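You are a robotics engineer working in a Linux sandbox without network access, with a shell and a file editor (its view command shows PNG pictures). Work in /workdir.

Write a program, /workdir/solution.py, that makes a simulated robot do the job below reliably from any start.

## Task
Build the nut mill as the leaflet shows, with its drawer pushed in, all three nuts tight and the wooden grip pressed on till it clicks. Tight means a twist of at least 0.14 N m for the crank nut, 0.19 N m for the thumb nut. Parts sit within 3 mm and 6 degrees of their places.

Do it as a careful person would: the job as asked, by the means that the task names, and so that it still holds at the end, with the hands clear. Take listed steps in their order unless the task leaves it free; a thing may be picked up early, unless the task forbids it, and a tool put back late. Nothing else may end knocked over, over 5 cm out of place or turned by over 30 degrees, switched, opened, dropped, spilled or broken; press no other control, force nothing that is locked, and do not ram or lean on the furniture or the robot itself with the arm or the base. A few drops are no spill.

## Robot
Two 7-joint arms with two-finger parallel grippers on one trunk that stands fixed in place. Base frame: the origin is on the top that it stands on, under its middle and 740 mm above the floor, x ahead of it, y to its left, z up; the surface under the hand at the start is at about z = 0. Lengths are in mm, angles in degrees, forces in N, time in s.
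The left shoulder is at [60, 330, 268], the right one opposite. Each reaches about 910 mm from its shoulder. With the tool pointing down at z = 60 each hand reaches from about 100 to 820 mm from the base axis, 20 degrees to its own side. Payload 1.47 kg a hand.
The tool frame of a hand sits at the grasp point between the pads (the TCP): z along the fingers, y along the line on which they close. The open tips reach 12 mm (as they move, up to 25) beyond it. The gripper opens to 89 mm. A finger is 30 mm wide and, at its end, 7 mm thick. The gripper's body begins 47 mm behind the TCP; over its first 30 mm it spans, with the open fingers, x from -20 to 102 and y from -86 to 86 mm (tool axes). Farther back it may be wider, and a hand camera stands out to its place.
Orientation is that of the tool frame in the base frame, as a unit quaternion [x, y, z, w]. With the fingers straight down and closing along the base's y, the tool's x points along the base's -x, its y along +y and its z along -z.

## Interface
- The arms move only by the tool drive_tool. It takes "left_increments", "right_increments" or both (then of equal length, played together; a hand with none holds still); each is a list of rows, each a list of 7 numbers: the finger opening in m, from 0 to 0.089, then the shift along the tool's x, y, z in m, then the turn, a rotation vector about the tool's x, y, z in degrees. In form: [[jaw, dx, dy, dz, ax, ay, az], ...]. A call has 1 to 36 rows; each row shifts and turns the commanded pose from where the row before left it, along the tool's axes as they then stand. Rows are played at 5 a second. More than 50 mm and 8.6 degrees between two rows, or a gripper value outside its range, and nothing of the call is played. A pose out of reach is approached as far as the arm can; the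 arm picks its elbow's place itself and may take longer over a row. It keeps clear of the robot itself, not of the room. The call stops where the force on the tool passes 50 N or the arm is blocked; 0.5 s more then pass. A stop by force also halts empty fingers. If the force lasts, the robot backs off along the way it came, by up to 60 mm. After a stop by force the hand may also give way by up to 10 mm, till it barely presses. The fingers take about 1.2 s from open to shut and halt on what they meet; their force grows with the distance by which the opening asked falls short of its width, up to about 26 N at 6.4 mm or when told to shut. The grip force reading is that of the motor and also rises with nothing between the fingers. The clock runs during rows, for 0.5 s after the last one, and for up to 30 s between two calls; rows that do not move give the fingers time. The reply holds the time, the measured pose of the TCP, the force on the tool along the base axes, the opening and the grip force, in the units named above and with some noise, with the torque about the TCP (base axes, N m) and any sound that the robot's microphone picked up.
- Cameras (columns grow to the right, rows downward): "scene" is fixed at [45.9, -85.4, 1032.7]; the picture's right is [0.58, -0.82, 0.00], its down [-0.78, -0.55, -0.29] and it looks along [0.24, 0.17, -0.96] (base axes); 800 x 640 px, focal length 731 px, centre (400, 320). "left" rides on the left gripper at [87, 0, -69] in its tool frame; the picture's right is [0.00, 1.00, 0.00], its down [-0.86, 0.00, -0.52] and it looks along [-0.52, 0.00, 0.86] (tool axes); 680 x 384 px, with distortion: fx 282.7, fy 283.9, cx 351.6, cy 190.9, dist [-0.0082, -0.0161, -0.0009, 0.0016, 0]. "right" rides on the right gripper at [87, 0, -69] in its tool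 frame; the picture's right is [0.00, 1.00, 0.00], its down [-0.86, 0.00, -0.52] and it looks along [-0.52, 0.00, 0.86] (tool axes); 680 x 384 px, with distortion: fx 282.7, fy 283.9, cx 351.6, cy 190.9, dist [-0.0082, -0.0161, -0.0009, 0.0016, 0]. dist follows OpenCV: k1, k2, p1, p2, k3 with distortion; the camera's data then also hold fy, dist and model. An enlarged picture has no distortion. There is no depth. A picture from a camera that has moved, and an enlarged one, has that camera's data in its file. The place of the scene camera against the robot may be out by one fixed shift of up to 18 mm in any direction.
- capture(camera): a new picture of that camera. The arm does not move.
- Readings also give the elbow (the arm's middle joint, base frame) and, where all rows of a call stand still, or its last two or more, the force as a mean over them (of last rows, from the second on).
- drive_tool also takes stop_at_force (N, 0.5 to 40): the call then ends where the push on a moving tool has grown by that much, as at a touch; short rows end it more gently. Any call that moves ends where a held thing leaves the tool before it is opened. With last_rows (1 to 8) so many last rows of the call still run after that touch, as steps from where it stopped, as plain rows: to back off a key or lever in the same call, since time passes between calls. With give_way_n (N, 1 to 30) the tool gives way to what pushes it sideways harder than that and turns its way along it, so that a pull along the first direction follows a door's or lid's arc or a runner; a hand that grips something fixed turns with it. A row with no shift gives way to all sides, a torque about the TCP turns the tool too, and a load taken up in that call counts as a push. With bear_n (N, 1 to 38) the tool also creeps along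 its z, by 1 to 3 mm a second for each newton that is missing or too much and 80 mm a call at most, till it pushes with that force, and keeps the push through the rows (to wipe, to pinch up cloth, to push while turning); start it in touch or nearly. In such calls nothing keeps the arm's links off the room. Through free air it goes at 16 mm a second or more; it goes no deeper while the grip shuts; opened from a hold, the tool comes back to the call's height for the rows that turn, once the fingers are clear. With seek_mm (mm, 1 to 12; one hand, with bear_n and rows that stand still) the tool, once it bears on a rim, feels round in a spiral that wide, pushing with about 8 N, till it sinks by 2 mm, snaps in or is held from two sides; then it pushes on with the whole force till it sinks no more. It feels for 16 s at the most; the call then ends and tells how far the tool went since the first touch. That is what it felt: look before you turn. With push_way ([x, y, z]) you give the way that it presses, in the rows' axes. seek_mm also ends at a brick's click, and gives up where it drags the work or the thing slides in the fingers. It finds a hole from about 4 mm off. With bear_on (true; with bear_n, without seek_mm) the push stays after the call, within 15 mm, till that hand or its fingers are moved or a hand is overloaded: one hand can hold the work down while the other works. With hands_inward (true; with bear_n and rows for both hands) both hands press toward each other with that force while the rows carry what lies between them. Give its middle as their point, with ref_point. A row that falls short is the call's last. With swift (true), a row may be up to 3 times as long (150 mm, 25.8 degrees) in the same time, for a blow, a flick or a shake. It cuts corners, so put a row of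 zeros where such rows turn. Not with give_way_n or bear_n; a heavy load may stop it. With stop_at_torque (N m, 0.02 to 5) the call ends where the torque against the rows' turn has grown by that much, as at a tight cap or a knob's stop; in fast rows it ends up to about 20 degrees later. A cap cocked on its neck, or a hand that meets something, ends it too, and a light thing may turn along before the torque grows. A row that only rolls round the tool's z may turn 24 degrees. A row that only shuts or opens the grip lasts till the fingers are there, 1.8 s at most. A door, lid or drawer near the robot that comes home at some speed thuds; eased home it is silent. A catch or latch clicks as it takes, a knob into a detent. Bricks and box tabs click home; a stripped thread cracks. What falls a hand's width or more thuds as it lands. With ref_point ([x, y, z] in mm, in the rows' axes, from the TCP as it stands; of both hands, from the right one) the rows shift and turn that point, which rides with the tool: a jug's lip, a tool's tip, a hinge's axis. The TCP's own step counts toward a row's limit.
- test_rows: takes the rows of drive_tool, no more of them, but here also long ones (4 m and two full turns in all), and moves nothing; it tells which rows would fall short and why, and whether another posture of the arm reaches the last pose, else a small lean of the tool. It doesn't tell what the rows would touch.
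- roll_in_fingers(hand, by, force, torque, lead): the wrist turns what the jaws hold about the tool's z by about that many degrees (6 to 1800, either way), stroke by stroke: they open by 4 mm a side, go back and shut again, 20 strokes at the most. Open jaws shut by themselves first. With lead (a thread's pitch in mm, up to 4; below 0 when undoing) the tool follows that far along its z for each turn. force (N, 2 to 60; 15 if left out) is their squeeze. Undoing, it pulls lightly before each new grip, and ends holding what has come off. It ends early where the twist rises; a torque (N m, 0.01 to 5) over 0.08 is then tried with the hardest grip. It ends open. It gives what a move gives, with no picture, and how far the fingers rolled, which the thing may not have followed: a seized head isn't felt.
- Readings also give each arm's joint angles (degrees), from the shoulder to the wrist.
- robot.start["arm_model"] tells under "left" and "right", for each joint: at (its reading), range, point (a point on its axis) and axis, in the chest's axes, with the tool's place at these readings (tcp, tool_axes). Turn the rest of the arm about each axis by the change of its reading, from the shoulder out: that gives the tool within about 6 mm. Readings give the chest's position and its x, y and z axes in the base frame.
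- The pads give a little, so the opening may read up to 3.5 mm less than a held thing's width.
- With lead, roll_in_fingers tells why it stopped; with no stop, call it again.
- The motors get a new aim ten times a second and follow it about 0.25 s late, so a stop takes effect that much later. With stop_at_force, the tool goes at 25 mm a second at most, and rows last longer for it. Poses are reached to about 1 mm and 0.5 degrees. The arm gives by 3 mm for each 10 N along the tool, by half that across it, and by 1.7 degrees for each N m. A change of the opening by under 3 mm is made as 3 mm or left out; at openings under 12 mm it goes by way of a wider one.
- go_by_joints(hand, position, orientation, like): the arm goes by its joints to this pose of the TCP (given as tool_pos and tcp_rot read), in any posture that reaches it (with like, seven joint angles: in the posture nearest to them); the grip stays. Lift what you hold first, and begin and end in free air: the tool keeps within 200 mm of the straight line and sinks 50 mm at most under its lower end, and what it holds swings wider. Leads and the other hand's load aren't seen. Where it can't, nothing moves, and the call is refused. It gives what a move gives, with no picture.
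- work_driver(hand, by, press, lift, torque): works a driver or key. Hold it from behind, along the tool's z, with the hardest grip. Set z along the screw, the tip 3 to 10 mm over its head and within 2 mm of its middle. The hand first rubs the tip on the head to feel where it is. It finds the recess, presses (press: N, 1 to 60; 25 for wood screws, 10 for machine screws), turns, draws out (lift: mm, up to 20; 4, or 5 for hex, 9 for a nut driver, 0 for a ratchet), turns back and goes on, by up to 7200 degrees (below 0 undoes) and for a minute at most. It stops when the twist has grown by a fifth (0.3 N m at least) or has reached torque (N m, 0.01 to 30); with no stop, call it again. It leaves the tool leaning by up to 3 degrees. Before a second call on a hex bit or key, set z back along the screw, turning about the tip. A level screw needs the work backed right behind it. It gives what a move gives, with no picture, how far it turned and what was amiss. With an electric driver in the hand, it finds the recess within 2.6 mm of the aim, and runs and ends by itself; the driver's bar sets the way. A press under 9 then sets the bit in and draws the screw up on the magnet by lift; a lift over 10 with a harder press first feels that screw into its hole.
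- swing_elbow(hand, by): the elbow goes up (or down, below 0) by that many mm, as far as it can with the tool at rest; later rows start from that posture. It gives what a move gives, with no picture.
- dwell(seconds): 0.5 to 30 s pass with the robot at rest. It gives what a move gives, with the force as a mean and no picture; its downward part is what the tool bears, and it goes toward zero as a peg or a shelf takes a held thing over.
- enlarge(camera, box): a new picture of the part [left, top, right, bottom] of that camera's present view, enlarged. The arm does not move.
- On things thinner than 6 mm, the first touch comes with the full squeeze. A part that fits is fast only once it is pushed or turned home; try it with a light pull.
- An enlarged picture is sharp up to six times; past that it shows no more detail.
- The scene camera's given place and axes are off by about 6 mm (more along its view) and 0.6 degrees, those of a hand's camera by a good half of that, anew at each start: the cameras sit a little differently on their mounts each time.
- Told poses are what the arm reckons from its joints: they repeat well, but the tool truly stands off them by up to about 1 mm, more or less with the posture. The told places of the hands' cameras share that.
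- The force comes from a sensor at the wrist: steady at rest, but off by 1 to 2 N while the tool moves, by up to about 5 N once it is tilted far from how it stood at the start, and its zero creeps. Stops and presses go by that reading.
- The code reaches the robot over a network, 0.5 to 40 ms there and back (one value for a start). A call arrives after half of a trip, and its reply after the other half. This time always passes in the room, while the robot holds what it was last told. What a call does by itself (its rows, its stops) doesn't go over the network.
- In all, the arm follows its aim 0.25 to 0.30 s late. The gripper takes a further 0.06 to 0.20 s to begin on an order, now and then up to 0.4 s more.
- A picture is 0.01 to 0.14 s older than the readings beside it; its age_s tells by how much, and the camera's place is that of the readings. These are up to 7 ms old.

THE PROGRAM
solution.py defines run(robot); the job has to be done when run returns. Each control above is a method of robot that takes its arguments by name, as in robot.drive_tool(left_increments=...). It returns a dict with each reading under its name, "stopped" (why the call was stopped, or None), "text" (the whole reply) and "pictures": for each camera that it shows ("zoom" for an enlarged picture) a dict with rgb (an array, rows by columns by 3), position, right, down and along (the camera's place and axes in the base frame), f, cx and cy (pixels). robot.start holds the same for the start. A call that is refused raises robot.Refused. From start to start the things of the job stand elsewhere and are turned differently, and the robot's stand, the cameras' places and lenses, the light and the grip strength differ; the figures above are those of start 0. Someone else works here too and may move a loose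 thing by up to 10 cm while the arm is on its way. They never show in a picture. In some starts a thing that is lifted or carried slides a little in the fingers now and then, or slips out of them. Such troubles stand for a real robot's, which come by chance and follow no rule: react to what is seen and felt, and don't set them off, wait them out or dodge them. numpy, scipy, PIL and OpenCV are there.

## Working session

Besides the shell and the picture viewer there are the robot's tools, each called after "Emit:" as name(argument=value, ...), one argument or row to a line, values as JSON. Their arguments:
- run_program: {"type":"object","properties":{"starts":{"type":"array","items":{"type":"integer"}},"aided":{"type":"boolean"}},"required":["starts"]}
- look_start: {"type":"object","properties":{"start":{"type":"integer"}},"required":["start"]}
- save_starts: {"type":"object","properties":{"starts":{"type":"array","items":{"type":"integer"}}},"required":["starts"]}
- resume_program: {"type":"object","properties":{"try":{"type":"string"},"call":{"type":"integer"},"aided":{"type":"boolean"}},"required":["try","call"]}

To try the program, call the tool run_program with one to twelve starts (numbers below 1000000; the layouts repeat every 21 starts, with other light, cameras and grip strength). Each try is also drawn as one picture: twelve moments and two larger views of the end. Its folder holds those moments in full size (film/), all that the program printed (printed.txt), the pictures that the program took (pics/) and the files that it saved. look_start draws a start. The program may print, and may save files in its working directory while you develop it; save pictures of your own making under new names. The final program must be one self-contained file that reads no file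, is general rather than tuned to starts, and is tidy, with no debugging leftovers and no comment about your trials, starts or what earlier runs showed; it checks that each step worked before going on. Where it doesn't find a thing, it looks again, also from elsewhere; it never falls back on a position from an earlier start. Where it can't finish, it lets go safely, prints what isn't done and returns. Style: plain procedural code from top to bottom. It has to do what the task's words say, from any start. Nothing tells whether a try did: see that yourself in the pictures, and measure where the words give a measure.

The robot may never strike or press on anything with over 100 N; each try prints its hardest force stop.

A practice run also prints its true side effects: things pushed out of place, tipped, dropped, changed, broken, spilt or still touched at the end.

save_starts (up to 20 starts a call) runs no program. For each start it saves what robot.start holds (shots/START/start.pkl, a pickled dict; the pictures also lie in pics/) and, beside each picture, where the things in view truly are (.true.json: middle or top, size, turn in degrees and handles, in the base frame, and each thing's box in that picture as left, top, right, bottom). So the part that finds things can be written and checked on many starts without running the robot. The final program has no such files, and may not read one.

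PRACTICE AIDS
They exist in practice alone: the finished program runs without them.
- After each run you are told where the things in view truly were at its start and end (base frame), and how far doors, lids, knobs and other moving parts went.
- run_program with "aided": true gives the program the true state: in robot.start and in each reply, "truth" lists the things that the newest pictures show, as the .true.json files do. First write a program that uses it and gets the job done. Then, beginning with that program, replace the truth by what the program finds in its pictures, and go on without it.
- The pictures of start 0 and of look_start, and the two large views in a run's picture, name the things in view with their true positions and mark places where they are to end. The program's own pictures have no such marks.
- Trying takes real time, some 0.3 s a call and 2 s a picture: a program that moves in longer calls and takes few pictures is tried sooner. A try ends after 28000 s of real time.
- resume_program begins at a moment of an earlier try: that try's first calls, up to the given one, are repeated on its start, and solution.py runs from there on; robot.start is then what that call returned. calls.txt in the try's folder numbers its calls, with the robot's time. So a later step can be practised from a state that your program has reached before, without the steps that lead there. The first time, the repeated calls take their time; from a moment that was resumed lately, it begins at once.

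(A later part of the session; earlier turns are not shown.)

```bash
cd /workdir && cat src/70_siting.py src/60_handling.py
```

```text
# ---------------------------------------------------------------------------------------------
# Giving the mill room: it is dragged by its posts till every step can be done on it
# ---------------------------------------------------------------------------------------------

PLINTH = block(-80, 80, -65, 65, 0, 6)
RUNWAY = block(-47, 47, -178, -65, 0, 6)
DRAWER_WAY = (flat_pose(0, -114, 12.5), flat_pose(0, -59, 12.5))
TRAIL = 120
# How the fingers go round the crank's pin, and over and under its grip: height, pitch, rolls, how far
# the grasp point stays before the pin, how far the hand may point aside from its arm, and opening.
FORKS = {'pin': (189.5, 80, (0,), 6, 55, 26), 'grip': (181.5, 90, (-90, 90), 13, 100, 66)}


def drag_outcome(side, vector):
    """How the mill moves, in its own axes, when a post is dragged: it trails like a cart."""
    post, back, poses = np.array([side * POST_X, 0.0, 0]), np.array([-side, 0.0, 0]), []
    for _ in range(10):
        trailing, post = post + TRAIL * back, post + vector / 10
        back = (trailing - post) / np.linalg.norm(trailing - post)
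        poses.append(flat_pose(*(post + POST_X * back)[:2], 0, bearing(-side * back)))
    return poses[4::5]


DRAGS = [(side, vector, drag_outcome(side, vector)) for side in (-1, 1) for angle in (0, 45, -45, 100, -100)
         for vector in [spin((0, 0, angle)) @ (side * 45, 0, 0)]]


def border_of(area):
    return frame(area['low'][0], area['high'][0], area['low'][1], area['high'][1], 0)[::4, :3]


def pushing_poses(y):
    """Tool poses, in the mill's axes, with the edge of the shut fingers toward the drawer's knob."""
    return [holding_pose((0, y, 21), 0, heading, 0) for heading in (90, 270)]


def forking_hand(work, part):
    """The helper holds the pin while the builder turns the nut; the builder squeezes the grip."""
    return work['builder'] if part == 'grip' else other_hand(work['builder'])


def forks(work, part, crank, cloud):
    """The poses, each after its cost, in which the fingers stand on both sides of that part of the crank."""
    hand, pin, (z, pitch, rolls, back, leeway, opening) = forking_hand(work, part), carry(crank, (CRANK_THROW, 0, 0)), FORKS[part]
    shoulder, options = work['shoulder'][hand], []
    for aside, roll in product((0, -15, 15, -30, 30), rolls):
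        heading = yaw_of(crank) + 180 + aside
        if abs(wrap(heading - bearing(pin - shoulder))) < leeway:
            pose = pose_at((*pin[:2], z), tool_axes(heading, pitch)) @ flat_pose(0, 0, -back, roll)
            folded = max(240 - np.linalg.norm((carry(pose, (0, 0, -300)) - shoulder)[:2]), 0)
            cost = max(awkwardness(work, hand, pose @ pose_at((0, 0, out)), opening, cloud) for out in (0, -50))
            options.append((cost + folded / 40 + abs(aside) / 40, pose))
    return ranked(options, lambda option: option[0])


def fork_cost(work, part, crank, cloud):
    return min((cost for cost, _ in forks(work, part, crank, cloud)), default=np.inf)


def drawer_hold_suits(work, mill, hold, cloud):
    return all(fits(work, work['builder'], mill @ pose @ hold, gape_for('drawer', hold), cloud, 50) for pose in DRAWER_WAY)


def hands_can_work(work, mill, cloud):
    """Whether the hands have the room and the reach for the drawer and the nuts with the mill at that pose."""
    hand = work['builder']
    nuts = [[mill @ holding_pose((x, 0, 138), 26, heading, 0) for heading in range(0, 360, 45)] for x in (-POST_X, POST_X)]
    return (any(drawer_hold_suits(work, mill, hold, cloud) for hold in upright_holds('drawer', 0))
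            and any(fits(work, hand, mill @ pose, 0, cloud, 50) for pose in pushing_poses(-140))
            and all(hand_room(work, pose, 35, cloud) > 4 for poses in nuts for pose in poses)
            and all(any(awkwardness(work, hand, pose, 35, cloud) < 4 for pose in poses) for poses in nuts)
            and any(fork_cost(work, 'pin', mill @ turned((0, 0, yaw)), cloud) < 5 for yaw in range(0, 360, 30)))


def plan_drags(work):
    """The fewest drags that give the mill room, as a list of indices into DRAGS."""
    loose = loose_parts(work)
    cloud = obstacles(work, ['body', *loose])
    low, middle, high = (gap_map(work, cloud[cloud[:, 2] >= z]) for z in (0, 125, 210))
    centres = np.array([middle_of(shape_of(name), pose_of(work, name)) for name in loose])
    sizes = np.array([np.linalg.norm((shape_of(name)['high'] - shape_of(name)['low'])[:2]) / 2.4 for name in loose])
    posts = np.array([(-POST_X, 0, 0), (POST_X, 0, 0)])

    def spots(mills, points):
        return np.einsum('nij,kj->nki', mills[:, :3, :3], points) + mills[:, None, :3, 3]

    def gap(grid, mills, points):
        return grid[cell_of(work, spots(mills, points))].min(1)

    def reach(mills, hand, points):
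        return np.linalg.norm((spots(mills, points) - work['shoulder'][hand])[..., :2], axis=-1)

    def swept(mills, area):
        local = np.einsum('nji,nkj->nki', mills[:, :2, :2], centres[:, :2] - mills[:, None, :2, 3])
        beyond = np.maximum(area['low'][:2] - local, local - area['high'][:2])
        return np.linalg.norm(beyond.clip(0), axis=-1) < sizes + 15

    def roomy(mills, spare):
        near = reach(mills, work['builder'], posts)
        return ((gap(low, mills, border_of(RUNWAY)) > 4 + spare) & (gap(high, mills, posts) > 116 + spare)
                & (near.min(1) > 255 + spare) & (near.max(1) < 610 - spare)
                & (reach(mills, other_hand(work['builder']), posts).mean(1) < 940 - spare))

    mills, plans, cleared = pose_of(work, 'body')[None], [[]], np.zeros((1, len(loose)), bool)
    best, least, seen = None, np.inf, set()
    while len(mills) and len(plans[0]) < min(least, 12):
        costs = len(plans[0]) + 1.5 * (cleared | swept(mills, RUNWAY)).sum(1) * bool(plans[0])
        costs[~roomy(mills, 14 if plans[0] else 0)] = np.inf
        for i in np.argsort(costs)[:12]:
            if costs[i] < least and hands_can_work(work, mills[i], cloud):
                best, least = plans[i], costs[i]
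        onward, room = [], np.minimum(gap(low, mills, border_of(PLINTH)) - 1, 16)
        for number, (side, _, (half, whole)) in enumerate(DRAGS):
            post, ends = posts[[(side + 1) // 2]], mills @ whole
            able = (gap(low, mills @ half, border_of(PLINTH)) >= room) & (gap(low, ends, border_of(PLINTH)) >= room)
            for at in (mills, ends):
                able &= (gap(middle, at, post) > 55) & (np.abs(reach(at, work['builder'], post)[:, 0] - 440) < 240)
            more = cleared | swept(mills @ half, PLINTH) | swept(ends, PLINTH)
            onward += [(more[i].sum(), ends[i], plans[i] + [number], more[i]) for i in np.flatnonzero(able)]
        fresh = []
        for _, mill, plan, more in sorted(onward, key=lambda option: option[0]):
            key = (round(mill[0, 3] / 18), round(mill[1, 3] / 18), round(yaw_of(mill) / 12))
            if key not in seen:
                seen.add(key)
                fresh.append((mill, plan, more))
        mills, plans, cleared = np.array([f[0] for f in fresh]), [f[1] for f in fresh], np.array([f[2] for f in fresh])
    if best is None:
        raise RuntimeError('there is no place to work on the mill')
    return best


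def drag(work, side, vector):
    hand, mill = work['builder'], pose_of(work, 'body')
    cloud, others, way = obstacles(work), obstacles(work, ['body']), mill[:3, :3] @ vector
    holds = [holding_pose((side * POST_X, 0, 80), 8, bearing(vector) + heading, 0) for heading in ANY_WAY]

    def cost(hold):
        return (awkwardness(work, hand, mill @ hold, 22, cloud, 80) + awkwardness(work, hand, shifted(mill @ hold, way), 22, others, 80)
                + 3 * abs(hold[:3, 0] @ vector) / np.linalg.norm(vector))

    work['jaw'][hand] = 22
    for hold in ranked(holds, cost)[:5]:
        if travel(work, hand, shifted(mill @ hold, 85 * UP), [mill @ hold, shifted(mill @ hold, way)]):
            break
    else:
        raise RuntimeError('the post cannot be reached')
    expect(work, hand, 'body', 6, 5)
    mill = pose_of(work, 'body')
    settle(work, hand, shifted(mill @ hold, 70 * UP), 0.5)
    if push_to(work, hand, mill @ hold, 6) > 3:
        raise RuntimeError('something is in the way of the fingers at the post')
    set_jaw(work, hand, 0)
    short = push_to(work, hand, shifted(mill @ hold, way), 32)
    show(work, hand, 'dragged %.1f' % short)
    set_jaw(work, hand, 22)
    rise(work, hand, 100)
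    note_pose(work, 'body', mill @ drag_outcome(side, vector * (1 - short / np.linalg.norm(vector)))[-1], 5)
    expect(work, hand, 'body', 18, 15)


def in_the_way(work, area, margin):
    """The loose parts within the margin of some points of the table."""
    gaps = gap_map(work, area)
    return [name for name in loose_parts(work)
            if gaps[cell_of(work, carry(pose_of(work, name), surface(shape_of(name))))].min() < margin]


def site_mill(work):
    """Drags the mill to where it has room, and clears the drawer's way into it."""
    for _ in range(40):
        plan, mills = plan_drags(work), [pose_of(work, 'body')]
        for number in plan:
            mills += [mills[-1] @ pose for pose in DRAGS[number][2]]
        area = np.vstack([carry(mill, surface(shape([PLINTH]))) for mill in mills[1:]] + [carry(mills[-1], surface(shape([RUNWAY])))])
        work['kept free'] = np.c_[area, np.zeros(len(area))]
        blockers = [name for name in in_the_way(work, area, 14 if plan else 6) if plan or name != 'drawer']
        log('   plan', plan, 'to', P(mills[-1]), 'blockers', blockers)
        if blockers:
            move_aside(work, blockers[0])
        elif plan:
            park(work, other_hand(work['builder']))
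            drag(work, *DRAGS[plan[0]][:2])
        else:
            return
    raise RuntimeError('the mill does not get to where it has room')
# ---------------------------------------------------------------------------------------------
# Taking and setting down
# ---------------------------------------------------------------------------------------------

# How an upright part is held: the spots, the height of the finger tips there, its width between
# the pads, and the headings of the tool in the part's axes.
ANY_WAY = tuple(range(0, 360, 15))
MIDDLE = ((0, 0),)
HOLDS = {
    'drawer': (((0, -18.5),), 14, 54, (90, 270)),
    'ring': (MIDDLE, 10.5, 48, ANY_WAY),
    'shaft': (MIDDLE, 72, 10, ANY_WAY),
    'hopper': (MIDDLE, 37, 84.5, ANY_WAY),
    'spacer': (MIDDLE, 46, 20, ANY_WAY),
    'bar': (MIDDLE, 1.5, 24, (0, 180)),
    'thumb nut': (MIDDLE, 4, 26, ANY_WAY),
    'bush': (MIDDLE, 2, 24, ANY_WAY),
    'collar': (MIDDLE, 3, 28, ANY_WAY),
    'crank': (((28, 0), (42, 0), (56, 0)), 2, 20, (0, 180)),
    'crank nut': (MIDDLE, 4, 22, ANY_WAY),
    'grip': (MIDDLE, 19, 26, ANY_WAY),
}
# Further holds, which only serve to move a part: the crank's pin and the drawer's rear half.
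SPARE_HOLDS = {'crank': (((CRANK_THROW, 0),), 14, 8, (60, 90, 120, 240, 270, 300)), 'drawer': (((0, 10), (0, 36)), 14, 54, (90, 270))}
# The x, y and z of the spots inside a part that the pads may cover, however it lies.
WAISTS = {
    'drawer': ((-16, 0, 16), (-18, 10, 38), (10, 27)), 'bar': ((-35, 0, 35), (-5, 5), (5,)), 'crank': ((20, 38, 53), (-4, 4), (5,)),
    **{kind: ((0,), (0,), heights) for kind, heights in {
        'ring': (6, 12, 18), 'shaft': (55, 75, 92), 'hopper': (6, 50), 'spacer': (10, 30, 50), 'thumb nut': (7, 13),
        'bush': (5,), 'collar': (5, 10), 'crank nut': (7, 13), 'grip': (25,)}.items()}}
# Every way up that a part can be, by tilt and bearing, as the rotation that turns it so.
WAYS_UP = Rotation.from_euler('zy', [(-turn, -tilt) for tilt in range(0, 181, 5) for turn in range(0, 360, 5)], degrees=True).as_matrix()
# These can be built in from how they lie.
LIE_READY = ('grip', 'shaft')
PITCHES = (0, 15, -15, 30, -30, -37, 45, 60)
# The hopper is held aslant, so that the shaft passes beside the palm.
BUILD_PITCH = {'hopper': 35}


def span_of(name, hold, half=17):
    """The least and the greatest y of the part beside fingers that are twice half wide, for a pose of the tool in the part's axes."""
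    x, y, z = carry(inverse(hold), surface(shape_of(name))).T
    beside = y[(np.abs(x) < half) & (z < 26)]
    return beside.min(initial=0), beside.max(initial=0)


def gape_for(name, hold):
    """The opening in which the fingers go round the part."""
    return np.clip(2 * np.abs(span_of(name, hold)).max() + 9, 17, WIDEST)


def holding_pose(spot, width, heading, pitch, shy=0):
    """The tool's pose with its lowest finger corner level with the spot, and its pads above it or shy of it."""
    axes, tip = tool_axes(heading, pitch), finger_reach(width)
    pad = axes @ (-8 * np.clip(pitch / 30, -1, 1), 0, tip - 6) + spin((0, 0, heading)) @ (shy * np.sign(pitch), 0, 0)
    corner = axes @ (-15.5 * np.sign(pitch), 0, tip)
    return pose_at(np.subtract(spot, (pad[0], pad[1], corner[2])), axes)


def upright_holds(name, pitch):
    """Tool poses, in the part's axes, that hold it as it stands."""
    spots, tips, width, headings = HOLDS[kind_of(name)]
    return [holding_pose((*spot, tips), width, heading, pitch) for spot in spots for heading in headings]


def holds_on(work, name, pitches, makeshift=False):
    """Tool poses, in the part's axes, that hold it if it rests ready: the usual ones, or makeshifts for a tight spot."""
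    pose, form, kind = pose_of(work, name), shape_of(name), kind_of(name)
    spots, tips, width, headings = SPARE_HOLDS.get(kind, HOLDS[kind]) if makeshift else HOLDS[kind]
    if tilt_of(pose) < 30:
        spots = [(x, y, min(tips, 1.5) if makeshift and tips < 5 else tips) for x, y in spots]
        pose, turn, floor = np.eye(4), 0, 0
    elif tilt_of(pose) < 125 and kind in LIE_READY:
        spots, headings = carry(pose, [(0, 0, min(tips + more, form['high'][2] - 3)) for more in (6, 12)]) - 9 * UP, (0, 180)
        turn, floor = bearing(pose[:3, 2]), carry(pose, surface(form))[:, 2].min() + 1.5
        if makeshift and kind == 'grip':
            spots, headings = [middle_of(form, pose) - 9 * UP], (90, 270)
    else:
        return []
    return [inverse(pose) @ holding_pose((x, y, max(floor, z)), width, turn + heading, pitch, shy)
            for pitch, (x, y, z), heading in product(pitches, spots, headings)
            for shy in ((0, 6, 12) if makeshift and abs(pitch) > 20 else (0,))]


def settling(name):
    """For each way up: how low the part reaches, how roughly it settles, and whether it ends upright (0), lying (1) or over (2)."""
    form, ups = shape_of(name), WAYS_UP[:, 2]
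    if 'settling' not in form:
        grid = np.stack(np.meshgrid(*map(spread, form['low'], form['high'], (1.7, 1.7, 1.7))), -1).reshape(-1, 3)
        lows = np.array([(surface(form) @ up).min() for up in ups])
        heights = ups @ grid[buried(form, grid, 0)].mean(0) - lows
        nearby = [np.flatnonzero(ups @ up > np.cos(np.radians(11))) for up in ups]
        rests = np.array([ways[heights[ways].argmin()] for ways in nearby])
        for _ in range(6):
            rests = rests[rests]
        ends = np.digitize(-np.abs(ups[rests, 2]) if kind_of(name) in TWO_FACED else -ups[rests, 2], (-0.8, 0.8))
        falls = heights - heights[rests] + np.degrees(np.arccos((ups * ups[rests]).sum(1).clip(max=1))) / 8
        form['settling'] = lows, np.where([np.ptp(ends[ways]) for ways in nearby], 1e3, falls), ends
    return form['settling']


def releases(name, hold):
    """Ways (cost, rotation, height) to let go of a part that is held so, for the hand to stay off the table; the best first."""
    (lows, falls, ends), ups, gape = settling(name), WAYS_UP[:, 2], gape_for(name, hold)
    hand = np.vstack([corners(solid, hold) for solid in hand_shape(gape)['solids'] + finger_blocks(gape - 9)[:2]])
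    heights = (lows + 0.8 - (ups @ hand.T).min(1)).clip(0)
    _, rolls, leans = np.degrees(np.arccos((-ups @ hold[:3, :3]).clip(-1, 1))).T
    costs = 50 * ends + falls + heights + (leans / 25) ** 2 + ((rolls - 90) / 20) ** 2 + 4 * ((ups[:, 2] < 1) | (heights > 3))
    best = {np.argmin(costs + 1e3 * (leans > most)) for most in (82, 62, 47, 32)}
    return [(costs[i], WAYS_UP[i], heights[i]) for i in sorted(best, key=costs.__getitem__) if falls[i] + heights[i] < 35]


def release_cost(name, hold):
    return min((cost for cost, _, _ in releases(name, hold)), default=np.inf)


def fallen_holds(work, name):
    """Lists of holds on a part that lies anyhow; those come first from which it can best be stood up."""
    pose, skin, spots = pose_of(work, name), surface(shape_of(name)), list(product(*WAISTS[kind_of(name)]))
    up, turned_part, options = pose[2, :3], kind_of(name) in (*ROUND, 'shaft'), []
    ways = [units(np.cross(UP, up + (1e-6, 0, 0))), UP] if turned_part else np.eye(3)
    for across, spot in product([side * way for way in ways for side in (-1, 1) if abs(way @ up) < 0.55], spots):
        down = units(across * (across @ up) - up)
        level = np.c_[np.cross(across, down), across, down]
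        low, high = span_of(name, pose_at(spot - 20 * down, level), 5)
        width = high - low
        for pitch, aside, depth in product(PITCHES, (0, -9, 9) if turned_part else (0,), (5, 9, 14)):
            hold = pose_at(spot, level @ spin((0, pitch, 0))) @ pose_at((aside, (low + high) / 2, depth - finger_reach(width)))
            if gape_for(name, hold) - 10.5 < width < 86 and extent(hand_shape(width), pose @ hold)[0][2] > 1 and \
                    distance_to(hand_shape(width + 9), carry(inverse(hold), skin)).min() > 1.5:
                options.append((release_cost(name, hold) + (pitch / 35) ** 2 + abs(aside) / 6 + (14 - depth) / 4, hold))
    holds = [hold for _, hold in ranked(options, lambda option: option[0])]
    yaws = ANY_WAY if turned_part and abs(up[2]) > 0.85 else (0,)
    for first, last in ((0, 6), (6, 20), (20, 60), (60, len(holds))):
        group = [turned((0, 0, yaw)) @ hold for hold in holds[first:last] for yaw in yaws]
        yield group[::len(group) // 300 * 6 + 1]
    # As a last resort the fingers come askew, and turn the part as they shut.
    pivot = pose_at(middle_of(shape_of(name), np.eye(4)))
    yield [pivot @ turned(yaw * up) @ inverse(pivot) @ hold for hold in holds[::len(holds) // 60 + 1] for yaw in (-20, 20, -40, 40)]


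def holds_to_move(work, name):
    """Lists of holds in which the part can be moved, the best first."""
    usual = holds_on(work, name, PITCHES)
    yield [hold for hold in usual if release_cost(name, hold) < 50] if tilt_of(pose_of(work, name)) > 30 else []
    yield usual
    yield holds_on(work, name, PITCHES, makeshift=True)
    if tilt_of(pose_of(work, name)) > 5:
        yield from fallen_holds(work, name)


def approach(work, hand, name, holds, suits):
    """Brings the open hand above the part, for the best of the holds that suits; gives that hold."""
    pose, cloud = pose_of(work, name), obstacles(work, [name])
    top = extent(shape_of(name), pose)[1][2]

    def height(hold):
        return top + 25 - extent(hand_shape(gape_for(name, hold)), pose @ hold)[0][2]

    def cost(hold):
        return awkwardness(work, hand, pose @ hold, gape_for(name, hold), cloud, height(hold)) + (180 - tilt_of(pose @ hold)) / 12

    for hold in islice(filter(suits, ranked(holds, cost)), 10):
        park(work, other_hand(hand))
        work['jaw'][hand] = gape_for(name, hold)
        if travel(work, hand, shifted(pose @ hold, height(hold) * UP), [pose @ hold]):
            return hold
    return None


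def take(work, hand, name, holds, suits):
    """Picks the part up in one of the holds that suits, if the hand can."""
    for _ in range(3):
        hold, expected = approach(work, hand, name, holds, suits), pose_of(work, name)
        if hold is None:
            return False
        expect(work, hand, name, 7, 7.5)
        goal = pose_of(work, name) @ hold
        if angle_between(goal[:3, 0], (expected @ hold)[:3, 0]) < 20 and \
                fits(work, hand, goal, work['jaw'][hand], obstacles(work, [name])):
            break
    else:
        return False
    up = units(UP - goal[:3, 1] * goal[2, 1])
    settle(work, hand, shifted(goal, (tool_pose(work, hand)[2, 3] - goal[2, 3] - 18) * up / up[2]), 0.5)
    short = push_to(work, hand, goal, 4)
    if short > 3:
        raise RuntimeError(f'something is in the way of the fingers at the {name}')
    settle(work, hand, shifted(goal, max(short, 0) * up), 0.4)
    work['things'][name] = {'hand': hand, 'in hand': inverse(tool_pose(work, hand)) @ pose_of(work, name), 'doubt': 0}
    work['things'][name]['in hand'][1, 3] = inverse(hold)[1, 3]
    set_jaw(work, hand, 0)
    show(work, hand, 'gripped ' + name)
    note_held(work, hand, name)
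    foot = extent(shape_of(name), pose_of(work, name))[0][2]
    rise(work, hand, np.max(around(obstacles(work), pose_of(work, name)[:3, 3], 12)[:, 2] - foot + 8, initial=35))
    return True


def let_go(work, hand, name, pose):
    """Opens the fingers and lifts them clear of the part, which is to stay at that pose."""
    work['things'][name] = {'pose': pose, 'doubt': 2}
    set_jaw(work, hand, opening_of(work, hand) + 9)
    tips = extent(hand_shape(work['jaw'][hand]), tool_pose(work, hand))[0][2]
    rise(work, hand, max(extent(shape_of(name), pose)[1][2] + 25 - tips, 25))


def gap_map(work, cloud):
    """The level distance from each cell of the table to the cloud or the table's bounds."""
    low, high = work['table']
    free = np.ones(((high - low) / CELL).astype(int) + 1, np.uint8)
    free[[0, -1]] = free[:, [0, -1]] = 0
    free[cell_of(work, cloud)] = 0
    return cv2.distanceTransform(free, cv2.DIST_L2, 5) * CELL


def cell_of(work, points):
    low, high = work['table']
    index = ((points[..., :2].clip(low, high - CELL / 2) - low) / CELL + 0.49).astype(int)
    return index[..., 0], index[..., 1]


def free_places(work, hand, name):
    """Places where the part may be left for the builder, the best first."""
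    cloud = np.vstack([obstacles(work, [name]), work['kept free']])
    cells, form = level_cells(*work['table']), shape_of(name)
    room, tall = (gap_map(work, some)[cell_of(work, cells)] for some in (cloud, cloud[cloud[:, 2] > 100]))
    room -= np.linalg.norm((form['high'] - form['low'])[:2]) / 2
    reach = {arm: np.linalg.norm(cells[..., :2] - work['shoulder'][arm][:2], axis=-1) for arm in HANDS}
    cost = (np.linalg.norm(cells - pose_of(work, name)[:3, 3], axis=-1) / 10 + 2 * (40 - room).clip(0) + (110 - tall).clip(0)
            + (260 - np.minimum(*reach.values())).clip(0) + (np.maximum(reach[hand], reach[work['builder']]) - 560).clip(0) / 2
            + (190 - cells[..., 0]).clip(0))
    cost[room < 14] = np.inf
    places = []
    while len(places) < 8 and np.isfinite(cost.min()):
        places.append(cells[np.unravel_index(cost.argmin(), cost.shape)])
        cost[np.linalg.norm(cells - places[-1], axis=-1) < 50] = np.inf
    return places


def let_settle(work, hand, name, pose):
    """Opens the fingers and draws them back from a part that has yet to settle; then looks how it lies."""
    del work['things'][name]
    set_jaw(work, hand, opening_of(work, hand) + 9)
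    push_to(work, hand, tool_pose(work, hand) @ pose_at((0, 0, -30)), 5)
    rise(work, hand, 70)
    score, pose = examine(work, name, pose)
    if score < FAINT:
        raise RuntimeError(f'the {name} has not stayed where it was put')
    note_pose(work, name, pose, 1)


def go_to_set_down(work, hand, name, suits):
    """Carries the held part over a place where the builder can take it again; gives the pose to let it go in."""
    form, cloud, hold = shape_of(name), obstacles(work), hold_on(work, name)
    wanted = [other for other in upright_holds(name, BUILD_PITCH.get(name, 0))[::-1] if suits(other)]

    def cost(pose):
        easy = tilt_of(pose) > 1 or any(awkwardness(work, work['builder'], pose @ other, gape_for(name, other), cloud) < 3
                                        for other in wanted)
        return awkwardness(work, hand, shifted(pose @ hold, 3 * UP), gape_for(name, hold), cloud, 40) + (0 if easy else 5)

    for (_, axes, height), place in product(releases(name, hold), free_places(work, hand, name)):
        for pose in ranked([resting(form, spin((0, 0, yaw)) @ axes, place + height * UP) for yaw in range(0, 360, 30)], cost)[:2]:
            if travel(work, hand, shifted(pose @ hold, 30 * UP), [pose @ hold]):
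                return pose
    raise RuntimeError(f'there is no place to set the {name} down')


def set_down(work, hand, name, suits=lambda hold: True):
    """Leaves the held part on the table, upright if it can."""
    for _ in range(5):
        pose = go_to_set_down(work, hand, name, suits)
        if not has_slid(work, hand, name):
            short = push_to(work, hand, shifted(pose @ hold_on(work, name), -4 * UP), 3) - 4
            show(work, hand, 'set down %s short %.1f %s' % (name, short, P(pose)))
            if short < 5 and tilt_of(pose) < 1 and pose[2, 3] < 3:
                return let_go(work, hand, name, shifted(pose, -pose[2, 3] * UP))
            if short < 5:
                return let_settle(work, hand, name, pose)
            work['clutter'] = np.vstack([work['clutter'], (*middle_of(shape_of(name), pose)[:2], short, 10)])
            rise(work, hand, 40)
    raise RuntimeError(f'the {name} does not get down to the table')


def move_aside(work, name, suits=lambda hold: True, waiting=()):
    """Moves a part to a free place, with either hand, and first its neighbours if they are in the way."""
    for _ in range(8):
        for holds in holds_to_move(work, name):
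            for hand in (work['builder'], other_hand(work['builder'])):
                if take(work, hand, name, holds, partial(releases, name)):
                    return set_down(work, hand, name, suits)
        skin = carry(pose_of(work, name), surface(shape_of(name)))
        gaps = {other: distance_to(shape_of(other), carry(inverse(pose_of(work, other)), skin)).min()
                for other in loose_parts(work) if other not in (name, *waiting)}
        if min(gaps.values(), default=np.inf) < 50 and len(waiting) < 2:
            move_aside(work, min(gaps, key=gaps.get), waiting=(name, *waiting))
        else:
            # The heights of unknown things are upper bounds; the fingers feel their way where they are lowered.
            near = np.linalg.norm(work['clutter'][:, :2] - skin[:, :2].mean(0), axis=1) < 120
            work['clutter'][near, 2] = work['clutter'][near, 2] / 2 - 6
    raise RuntimeError(f'no hand can take the {name}')


def fetch(work, name, suits):
    """Gets the part into the builder's hand, in a hold that suits."""
    for _ in range(7):
        if name not in work['things']:
            # It may lie hidden under a part that leans on it.
            for other in loose_parts(work):
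                if 8 < tilt_of(pose_of(work, other)) < 30:
                    move_aside(work, other)
            raise RuntimeError(f'the {name} is not to be seen')
        if held_by(work, work['builder']) == name:
            return
        pitches = (BUILD_PITCH.get(name, 0),) if tilt_of(pose_of(work, name)) < 30 else (-30, -15, 0, 45)
        if take(work, work['builder'], name, holds_on(work, name, pitches), suits):
            return
        move_aside(work, name, suits)
    raise RuntimeError(f'the {name} cannot be taken as it has to be held')
```

```bash
cd /workdir && cat src/43_things.py src/50_looking.py src/30_fitting.py src/35_colours.py
```

```text
# ---------------------------------------------------------------------------------------------
# What is known of the things: each stands at a pose, sits on another, or is in a hand
# ---------------------------------------------------------------------------------------------

def pose_of(work, name):
    thing = work['things'][name]
    if 'hand' in thing:
        return tool_pose(work, thing['hand']) @ thing['in hand']
    return pose_of(work, thing['on']) @ thing['seat'] if 'on' in thing else thing['pose']


def note_pose(work, name, pose, doubt=0):
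    parent = work['things'].get(name, {}).get('on')
    place = {'on': parent, 'seat': inverse(pose_of(work, parent)) @ pose} if parent else {'pose': pose}
    work['things'][name] = dict(place, doubt=doubt)


def riders(work, name):
    return [other for other, thing in work['things'].items() if thing.get('on') == name]


def built(work, name):
    return name in riders(work, 'body')


def loose_parts(work):
    return [name for name in PARTS if 'pose' in work['things'].get(name, {})]


def held_by(work, hand):
    return next((name for name, thing in work['things'].items() if thing.get('hand') == hand), None)


def hold_on(work, name):
    """The pose of the tool in the axes of the part that it holds."""
    return inverse(work['things'][name]['in hand'])


def form_of(work, name):
    """A thing's shape, together with the parts that sit on it."""
    return dict(shape_of(name), fitted=[(shape_of(other), work['things'][other]['seat']) for other in riders(work, name)])


def things_near(work, place, name):
    """The shapes and poses of the things that may hide some of the named one at that place."""
    return [(shape_of(other), pose_of(work, other)) for other in work['things'] if other not in (name, *riders(work, name))
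            and distance_to(shape_of(other), carry(inverse(pose_of(work, other)), [place]))[0] < 130]


def neighbours(work, name):
    return things_near(work, pose_of(work, name)[:3, 3], name)


def obstacles(work, leave_out=()):
    """Points (x, y, z, doubt) on everything that stands on the table."""
    points = [work['clutter']]
    for name, thing in work['things'].items():
        if name not in leave_out and 'hand' not in thing:
            skin = carry(pose_of(work, name), surface(shape_of(name)))
            points.append(np.c_[skin, np.full(len(skin), thing['doubt'])])
    return np.vstack(points)
# ---------------------------------------------------------------------------------------------
# Looking with the hands' cameras
# ---------------------------------------------------------------------------------------------

LEVEL_PLAY = np.array([1, 1, 0, 0, 0, 1.0])


def camera_axes(picture):
    return Rotation.from_matrix(np.array([picture[key] for key in ('right', 'down', 'along')]).T).as_matrix()


def camera_of(work, hand, pose):
    """The hand's camera with the tool at that pose, as a view."""
    picture = work['robot'].start['pictures'][hand]
    return {'pose': pose @ work['mount'][hand] @ work['lens'][hand], 'f': picture['f'], 'rgb': picture['rgb'],
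            'centre': np.array([picture['cx'], picture['cy']])}


def enlarged(work, hand, box):
    """A part of the hand camera's picture, as a view."""
    pose = tool_pose(work, hand)
    picture = call(work, 'enlarge', camera=hand, box=[int(value) for value in box])['pictures']['zoom']
    stand = pose_at(pose[:3, 3], camera_axes(picture))
    fingers = shape(finger_blocks(opening_of(work, hand)))
    return {'rgb': picture['rgb'], 'f': picture['f'], 'centre': np.array([picture['cx'], picture['cy']]) - 0.5,
            'hand': hand, 'stand': stand, 'pose': stand @ work['lens'][hand], 'slopes': {},
            'light': work['light'][hand], 'screens': [(fingers, pose)]}


def look(work, hand, points):
    """A view from the hand's camera, enlarged to the points."""
    camera = camera_of(work, hand, tool_pose(work, hand))
    size = np.array(camera['rgb'].shape[1::-1])
    pixels = project(camera, points)[0].clip(0, size)
    share = np.clip(((np.ptp(pixels, axis=0) + 12) / size).max(), 1 / 6, 1)
    corner = np.clip((pixels.min(0) + pixels.max(0) - share * size) / 2, 0, size * (1 - share))
    return enlarged(work, hand, (*corner, *corner + share * size))


def lens_matrix(view):
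    return np.array([[view['f'], 0, view['centre'][0]], [0, view['f'], view['centre'][1]], [0, 0, 1]])


def joined(whole, quarters):
    """The whole view at twice its size, with the enlarged quarters laid over it."""
    view = dict(whole, f=2 * whole['f'], centre=2 * whole['centre'] + 0.5, rgb=cv2.resize(whole['rgb'], None, fx=2, fy=2))
    for quarter in quarters:
        warp = lens_matrix(view) @ view['pose'][:3, :3].T @ quarter['pose'][:3, :3] @ np.linalg.inv(lens_matrix(quarter))
        cv2.warpPerspective(quarter['rgb'], warp, view['rgb'].shape[1::-1], view['rgb'], borderMode=cv2.BORDER_TRANSPARENT)
    return view


def look_wide(work, hand):
    """All that the hand's camera shows, in detail."""
    height, width = work['robot'].start['pictures'][hand]['rgb'].shape[:2]
    boxes = np.array([(x, y, x + 0.54, y + 0.54) for y in (0, 0.46) for x in (0, 0.46)]) * (width, height, width, height)
    return joined(enlarged(work, hand, (0, 0, width, height)), [enlarged(work, hand, box) for box in boxes])


def find_near(form, pose, views, reach, swing=0, others=(), play=LEVEL_PLAY):
    """Fits a shape that is at most reach and swing (about the vertical) from the pose."""
    poses = [pose_at(pose[:3, 3], spin((0, 0, yaw)) @ pose[:3, :3]) for yaw in spread(-swing, swing, 2.5)]
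    grain = max(0.5, reach / 10)
    pose = sweep(form, poses, views, level_grid(reach, grain), grain, others)[0]
    return fit(form, pose, views, play * 2, (2 * grain, 1, 0.6, 0.4, 0.3), others)


def calibrate(work, hand, names, views):
    """Finds how the camera sits on the hand, from views of some things from several sides."""
    views, marks, weights = [view for view in views if view['hand'] == hand], [], []
    for number, name in enumerate(names):
        form, rough, others = form_of(work, name), pose_of(work, name), neighbours(work, name)
        for view in views:
            view = cropped(view, corners(form, rough, 15))
            if len(visible_edges(form, rough, view, others)[0]) > len(form['edges']) / 5:
                pose, match = find_near(form, rough, [view], 18, 2.5, others, np.array([2, 2, 2, 0.3, 0.3, 2]))
                points, ways, offset, weight, pixel = edge_misses(form, pose, view, 0.4, others)
                sights = points + ways * offset[:, None] - view['pose'][:3, 3]
                planes = ways - sights * ((ways * sights).sum(1) / (sights * sights).sum(1))[:, None]
                marks.append((number, view['stand'], carry(inverse(pose), points), planes @ view['pose'][:3, :3]))
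                weights.append(weight * (match > 0.2) / np.hypot(0.7, pixel) ** 2)
    if len(marks) < 3:
        return False

    def guess(x):
        poses = [pose_of(work, name) for name in names]
        return (work['lens'][hand] @ pose_at(x[:3], spin(x[3:6])),
                [shifted(pose, (dx, dy, 0)) @ turned((0, 0, yaw)) for pose, (dx, dy, yaw) in zip(poses, x[6:].reshape(-1, 3))])

    def misses(x):
        lens, poses = guess(x)
        return np.concatenate([(carry(inverse(stand @ lens) @ poses[number], points) * planes).sum(1)
                               for number, stand, points, planes in marks])

    play = np.array([3, 3, 3, 0.15, 0.15, 0.15] + [0.3 + 10 * work['things'][name]['doubt'] for name in names for _ in range(3)])
    x = np.zeros(len(play))
    for span in (24, 10, 4, 1.5, 0.8):
        rates = np.array([misses(x) - misses(x + 0.01 * way) for way in np.eye(len(x))]).T / 0.01
        x += robust_step(rates, misses(x), np.concatenate(weights), span, play, x)[0]
    work['lens'][hand], poses = guess(x)
    for name, pose in zip(names, poses):
        note_pose(work, name, pose)
    for view in views:
        view['pose'] = view['stand'] @ work['lens'][hand]
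    return True


def measure(work, hand, name, reach, swing=0):
    """Looks at a standing thing from where the hand is and corrects its pose; tells whether it is there."""
    kind, form, rough, others = kind_of(name), form_of(work, name), pose_of(work, name), neighbours(work, name)
    views = [look(work, hand, corners(form, rough, reach + 10))]
    swing *= kind not in ROUND or tilt_of(rough) % 179 > 30
    play = np.array([1, 1, 1, 2, 2, 2]) if name == 'crank' else LEVEL_PLAY * (1, 1, 1, 1, 1, swing > 0)
    offers = []
    for start in [rough, half_turned(kind, rough)] if name == 'drawer' and not built(work, name) else [rough]:
        pose, match = find_near(form, start, views, reach, swing, others, play)
        offers.append((match * (built(work, name) or colour_match(kind, pose, views)), pose))
    score, pose = best_of(offers)
    log('   measure', name, P(pose), pose is not None and 'moved %s %.1f' % ((pose - rough)[:3, 3], wrap(yaw_of(pose) - yaw_of(rough))), 'score', ['%.2f' % o[0] for o in offers])
    if score > 0.16:
        note_pose(work, name, pose)
    return score > 0.16


def expect(work, hand, name, reach=5, swing=0):
    if not measure(work, hand, name, reach, swing):
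        if name in PARTS and not built(work, name):
            del work['things'][name]
        raise RuntimeError(f'the {name} is not where it was')


def note_held(work, hand, name):
    """Notes where the part sits between the fingers that have just shut on it, and how it looks there."""
    form, tool, pose = shape_of(name), tool_pose(work, hand), pose_of(work, name)
    view = look(work, hand, corners(form, pose, 12))
    pose, match = fit(form, pose, [view], np.array([0.4, 0.4, 0.2, 0.3, 0.3, 0.7]))
    log('   held', name, tool[:3, :3].T @ (pose - pose_of(work, name))[:3, 3], '%.2f' % match)
    points, ways, offset, weight, _ = edge_misses(form, pose, view, 0.6)
    points = points + ways * (offset / (ways * ways).sum(1))[:, None]
    tangents = np.cross(ways, points - view['pose'][:3, 3])
    edges = np.c_[carry(inverse(pose), points), tangents / np.linalg.norm(tangents, axis=1)[:, None] @ pose[:3, :3]]
    work['things'][name].update({'in hand': inverse(tool) @ pose, 'looks': dict(form, solids=[], edges=edges[weight > 0.4])})


def has_slid(work, hand, name):
    """Tells whether the part has moved between the fingers, and notes where it is then."""
    forms, rough, tool = (work['things'][name]['looks'], shape_of(name)), pose_of(work, name), tool_pose(work, hand)
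    views = [look(work, hand, corners(forms[0], rough, 12))]
    pads = tool @ pose_at((0, 0, finger_reach(opening_of(work, hand)) - 7))
    slips = [pads @ turned((0, angle, 0)) @ inverse(pads) @ rough for angle in range(-15, 16, 3)]
    offers = [fit(forms[0], rough, views, np.full(6, 0.4), (0.8, 0.5, 0.3))[0]]
    for form in forms:
        for reach in (5, 10):
            pose = sweep(form, slips, views, level_grid(reach, 0.7)[:, (0, 2, 1)] @ tool[:3, :3].T, 0.7)[0]
            offers.append(fit(form, pose, views, np.full(6, 2.0), (1, 0.6, 0.4, 0.3))[0])

    def way(pose):
        return np.linalg.norm(corners(forms[0], pose) - corners(forms[0], rough), axis=1).mean()

    def worth(pose):
        return sum(fit(form, pose, views, np.full(6, 0.03), (0.3,))[1] for form in forms) - 0.16 * (way(pose) > 1) - way(pose) / 50

    pose = max(offers, key=worth)
    log('   slid?', name, tool[:3, :3].T @ (middle_of(forms[0], pose) - middle_of(forms[0], rough)), tool[:3, :3].T @ spin_of(pose[:3, :3] @ rough[:3, :3].T), ['%.2f' % worth(p) for p in offers], truth_of(work, name))
    if way(pose) > 1:
        work['things'][name]['in hand'] = inverse(tool) @ pose
    return way(pose) > 1


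# ---------------------------------------------------------------------------------------------
# Fitting shapes to pictures
# ---------------------------------------------------------------------------------------------

def project(view, points):
    """Pixels and depths of points."""
    q = (np.asarray(points, float) - view['pose'][:3, 3]) @ view['pose'][:3, :3]
    depth = np.maximum(q[..., 2], 1e-3)
    return view['centre'] + view['f'] * q[..., :2] / depth[..., None], depth


def onto_level(view, pixels, z=0):
    """Where the rays of pixels meet the level z."""
    flat = (np.asarray(pixels, float) - view['centre']) / view['f']
    rays = np.concatenate([flat, np.ones_like(flat[..., :1])], -1) @ view['pose'][:3, :3].T
    eye = view['pose'][:3, 3]
    return eye + rays * (z - eye[2]) / np.minimum(rays[..., 2:], -1e-3)


def in_picture(view, pixels, border=2):
    size = np.array(view['rgb'].shape[1::-1])
    return ((pixels >= border) & (pixels <= size - 1 - border)).all(-1)


def sample(image, pixels):
    """Image values at an array (rows by columns by 2) of pixels."""
    grid = np.ascontiguousarray(pixels, np.float32)
    return cv2.remap(image, grid, None, cv2.INTER_LINEAR, borderMode=cv2.BORDER_REPLICATE)


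def cropped(view, points):
    """The part of the view that holds the points."""
    pixels, size = project(view, points)[0], np.array(view['rgb'].shape[1::-1])
    (x0, y0), (x1, y1) = (pixels.min(0) - 12).clip(0, size - 9).astype(int), (pixels.max(0) + 12).clip(9, size).astype(int)
    return dict(view, rgb=view['rgb'][y0:y1, x0:x1], centre=view['centre'] - (x0, y0), slopes={}, colours=None)


def slopes(view, blur):
    """The picture's colour gradient as a tensor (xx, xy, yy), in contrast per edge."""
    blur = 2 ** (round(2 * np.log2(max(blur, 1))) / 2)
    if blur not in view['slopes']:
        tone = cv2.GaussianBlur(np.sqrt(view['rgb'] / view['light'] + 0.01).astype(np.float32), (0, 0), blur)
        tone = 2.5 * tone - 1.5 * tone.mean(2, keepdims=True)
        gx, gy = (cv2.Scharr(tone, -1, *d) * np.float32(2.5 * blur / 32) for d in ((1, 0), (0, 1)))
        view['slopes'][blur] = np.dstack([(gx * gx).mean(2), (gx * gy).mean(2), (gy * gy).mean(2)])
    return view['slopes'][blur]


def edge_strength(view, pixels, normals, blur):
    """Contrast across edges, from 0 to 1; pixels has a row for each normal."""
    xx, xy, yy = np.moveaxis(sample(slopes(view, blur), pixels), -1, 0)
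    nx, ny = normals[:, :1], normals[:, 1:]
    across = (xx * nx * nx + 2 * xy * nx * ny + yy * ny * ny).clip(0)
    return (np.sqrt(across) - 1.5 * np.sqrt((xx + yy - across).clip(0))).clip(0)


def visible_edges(form, pose, view, others=()):
    """The shape's edge points that the view shows, with their pixels, normals and depths."""
    eye = view['pose'][:3, 3]
    members = [(form, pose)] + [(part, pose @ seat) for part, seat in form.get('fitted', ())]
    edges = [(np.vstack([part['edges'], *outlines(part, carry(inverse(at), eye))]), at) for part, at in members]
    points = np.vstack([carry(at, some[:, :3]) for some, at in edges])
    tangents = np.vstack([some[:, 3:] @ at[:3, :3].T for some, at in edges])
    pixels, depth = project(view, points)
    along = (project(view, points + 0.1 * tangents)[0] - pixels) * depth[:, None] / view['f']
    length = np.linalg.norm(along, axis=1)
    keep = in_picture(view, pixels, 4) & (length > 0.02) & (depth > 20)
    keep[keep] = ~hidden(points[keep], eye, [*members, *others])
    keep[keep] = ~hidden(points[keep], eye, view['screens'], -1.5)
    return points[keep], pixels[keep], along[keep, ::-1] * [1, -1] / length[keep, None], depth[keep]


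def edge_misses(form, pose, view, span, others=()):
    """For each edge point: itself, the way in space across it, the picture's offset, a weight, a pixel's size."""
    points, pixels, normals, depth = visible_edges(form, pose, view, others)
    if len(points) < 3:
        return np.zeros((0, 3)), np.zeros((0, 3)), *np.zeros((3, 0))
    scale = view['f'] / depth
    span = max(span, 2 / np.median(scale))
    steps = np.linspace(-1.5 * span, 1.5 * span, 37)
    probes = pixels[:, None] + steps[:, None] * (normals * scale[:, None])[:, None]
    strength = edge_strength(view, probes, normals, span * np.median(scale) / 8)
    left, mid, right = strength[:, :-2], strength[:, 1:-1], strength[:, 2:]
    worth = ((mid > left) & (mid >= right)) * mid / (mid + 0.06) * np.exp(-(steps[1:-1] / span) ** 2)
    pick = np.arange(len(points)), worth.argmax(1)
    bend = np.minimum(left[pick] - 2 * mid[pick] + right[pick], -1e-9)
    offset = steps[1:-1][pick[1]] + (steps[1] - steps[0]) * ((left[pick] - right[pick]) / (2 * bend)).clip(-1, 1)
    slant = (normals * (pixels - view['centre'])).sum(1) / view['f']
    weight = (worth[pick] > 0) * mid[pick] ** 2 / (mid[pick] ** 2 + 0.03 ** 2)
    return points, np.c_[normals, -slant] @ view['pose'][:3, :3].T, offset, weight, 1 / scale


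def fit(form, pose, views, play, spans=(2, 1, 0.6, 0.4, 0.3), others=()):
    """Draws the shape onto the pictures' edges.

    play tells how far it may shift along and turn about the base's axes (six standard deviations).
    Gives the pose and the share of its edges that the pictures bear out.
    """
    play, moved, match = np.maximum(play, 1e-4), np.zeros(6), 0.0
    for span in spans:
        points, ways, offset, weight, pixel = map(np.concatenate, zip(*(
            edge_misses(form, pose, view, span, others) for view in views)))
        if len(points) < 12:
            return pose, 0.0
        rates = np.c_[ways, np.radians(np.cross(points - pose[:3, 3], ways))]
        step, miss = robust_step(rates, offset, weight, max(span, np.median(pixel)), play, moved)
        moved += step
        pose = pose_at(pose[:3, 3] + step[:3], spin(step[3:]) @ pose[:3, :3])
        match = np.mean(weight * np.exp(-(miss / np.hypot(0.3, 0.7 * pixel)) ** 2))
    return pose, match


def robust_step(rates, offset, weight, span, play, moved):
    """Least squares that discounts stray edges and leans on the play; gives the step and what is left."""
    step = np.zeros(len(play))
    for width in (span, span / 2, span / 3, span / 3):
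        trust = weight / (1 + ((offset - rates @ step) / width) ** 2) ** 2 * 300 / len(offset)
        step = np.linalg.solve(rates.T @ (trust[:, None] * rates) + np.diag(play ** -2.0),
                               rates.T @ (trust * offset) - moved / play ** 2)
    return step, offset - rates @ step


def sweep(form, poses, views, shifts, grain, others=()):
    """The best of the poses, each tried at all the shifts (about grain apart), and its score."""
    best, found = -1.0, poses[0]
    for pose in poses:
        total, count = np.zeros(len(shifts)), 8
        for view in views:
            points, _, normals, depth = visible_edges(form, pose, view, others)
            if len(points) > 8:
                some = slice(None, None, len(points) // 200 + 1)
                pixels = project(view, points[some, None] + shifts)[0]
                strength = edge_strength(view, pixels, normals[some], 0.6 * grain * view['f'] / np.median(depth))
                total += (strength / (strength + 0.06) * in_picture(view, pixels)).sum(0)
                count += len(pixels)
        if total.max() / count > best:
            best, found = total.max() / count, shifted(pose, shifts[total.argmax()])
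    return found, best


def level_grid(reach, grain):
    steps = np.arange(-round(reach / grain), round(reach / grain) + 1) * grain
    return np.array([(x, y, 0) for x in steps for y in steps if np.hypot(x, y) <= reach + grain / 2], float)


# ---------------------------------------------------------------------------------------------
# Colours
# ---------------------------------------------------------------------------------------------

TABLE, PALE, GREEN, RED, WOOD, BRASS, DARK = range(7)
TABLE_RGB = np.array([0.65, 0.82, 0.97])
# Red and blue over green, as logarithms, for all colours but the last.
HUES = np.array([(-0.22, 0.16), (0, 0), (-0.4, -0.17), (0.8, -0.05), (0.3, -0.35), (0.15, -0.8)], np.float32)
COLOURS_OF = {'body': [GREEN], 'drawer': [WOOD], 'ring': [DARK], 'shaft': [DARK, PALE], 'hopper': [BRASS], 'spacer': [DARK],
              'bar': [GREEN], 'thumb nut': [BRASS], 'bush': [PALE], 'collar': [PALE], 'crank': [RED], 'crank nut': [DARK],
              'grip': [WOOD], 'board': [WOOD]}


def light_in(rgb):
    """What white looks like in a picture, told from the blue table in it."""
    tones = np.log(cv2.blur(rgb, (5, 5))[::4, ::4].reshape(-1, 3) + 1.0)
    tones = tones[tones[:, 1] > 3.4]
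    hues = tones - tones[:, 1:2]
    table = hues[:, 2] > np.percentile(hues[:, 2], 88)
    for _ in range(4):
        table = np.linalg.norm(hues - np.median(hues[table], 0), axis=1) < 0.08
    return (np.exp(np.median(tones[table], 0)) / TABLE_RGB).astype(np.float32)


def colours(view):
    """The colour of each pixel."""
    if view.get('colours') is None:
        red, green, blue = np.moveaxis(np.log(cv2.GaussianBlur(view['rgb'] / view['light'], (0, 0), 0.7) + 0.03), -1, 0)
        nearest = np.argmin([(red - green - u) ** 2 + (blue - green - v) ** 2 for u, v in HUES], 0)
        dark = (green < -0.85) & (nearest <= PALE) | (green < -2.3)
        view['colours'] = np.where(dark, DARK, nearest).astype(np.uint8)
    return view['colours']


def silhouette(view, things, margin=0):
    """The pixels that the (shape, pose) pairs cover, grown by a margin."""
    mask = np.zeros(view['rgb'].shape[:2], np.uint8)
    for form, pose in things:
        for solid in form['solids']:
            if 'outer' in solid:
                points = np.vstack([rim(r + margin, z + dz, *solid['axis'])[::3, :3]
                                    for r, z in solid['outer'] for dz in (-margin, margin)])
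                points = carry(pose, points)
            else:
                points = corners(solid, pose, margin)
            pixels, depth = project(view, points)
            if (depth > 5).sum() > 2:
                cv2.fillConvexPoly(mask, cv2.convexHull(pixels[depth > 5].round().astype(np.int32)), 1)
    return mask > 0


def pick_out(view, image, points, outside):
    """The image's pixels at the points; those that the view misses get the outside value."""
    pixels, depth = project(view, points)
    inside = in_picture(view, pixels, 0) & (depth > 20)
    columns, rows = np.moveaxis(np.where(inside[..., None], pixels + 0.5, 0).astype(int), -1, 0)
    return np.where(inside, image[rows, columns], outside)
```

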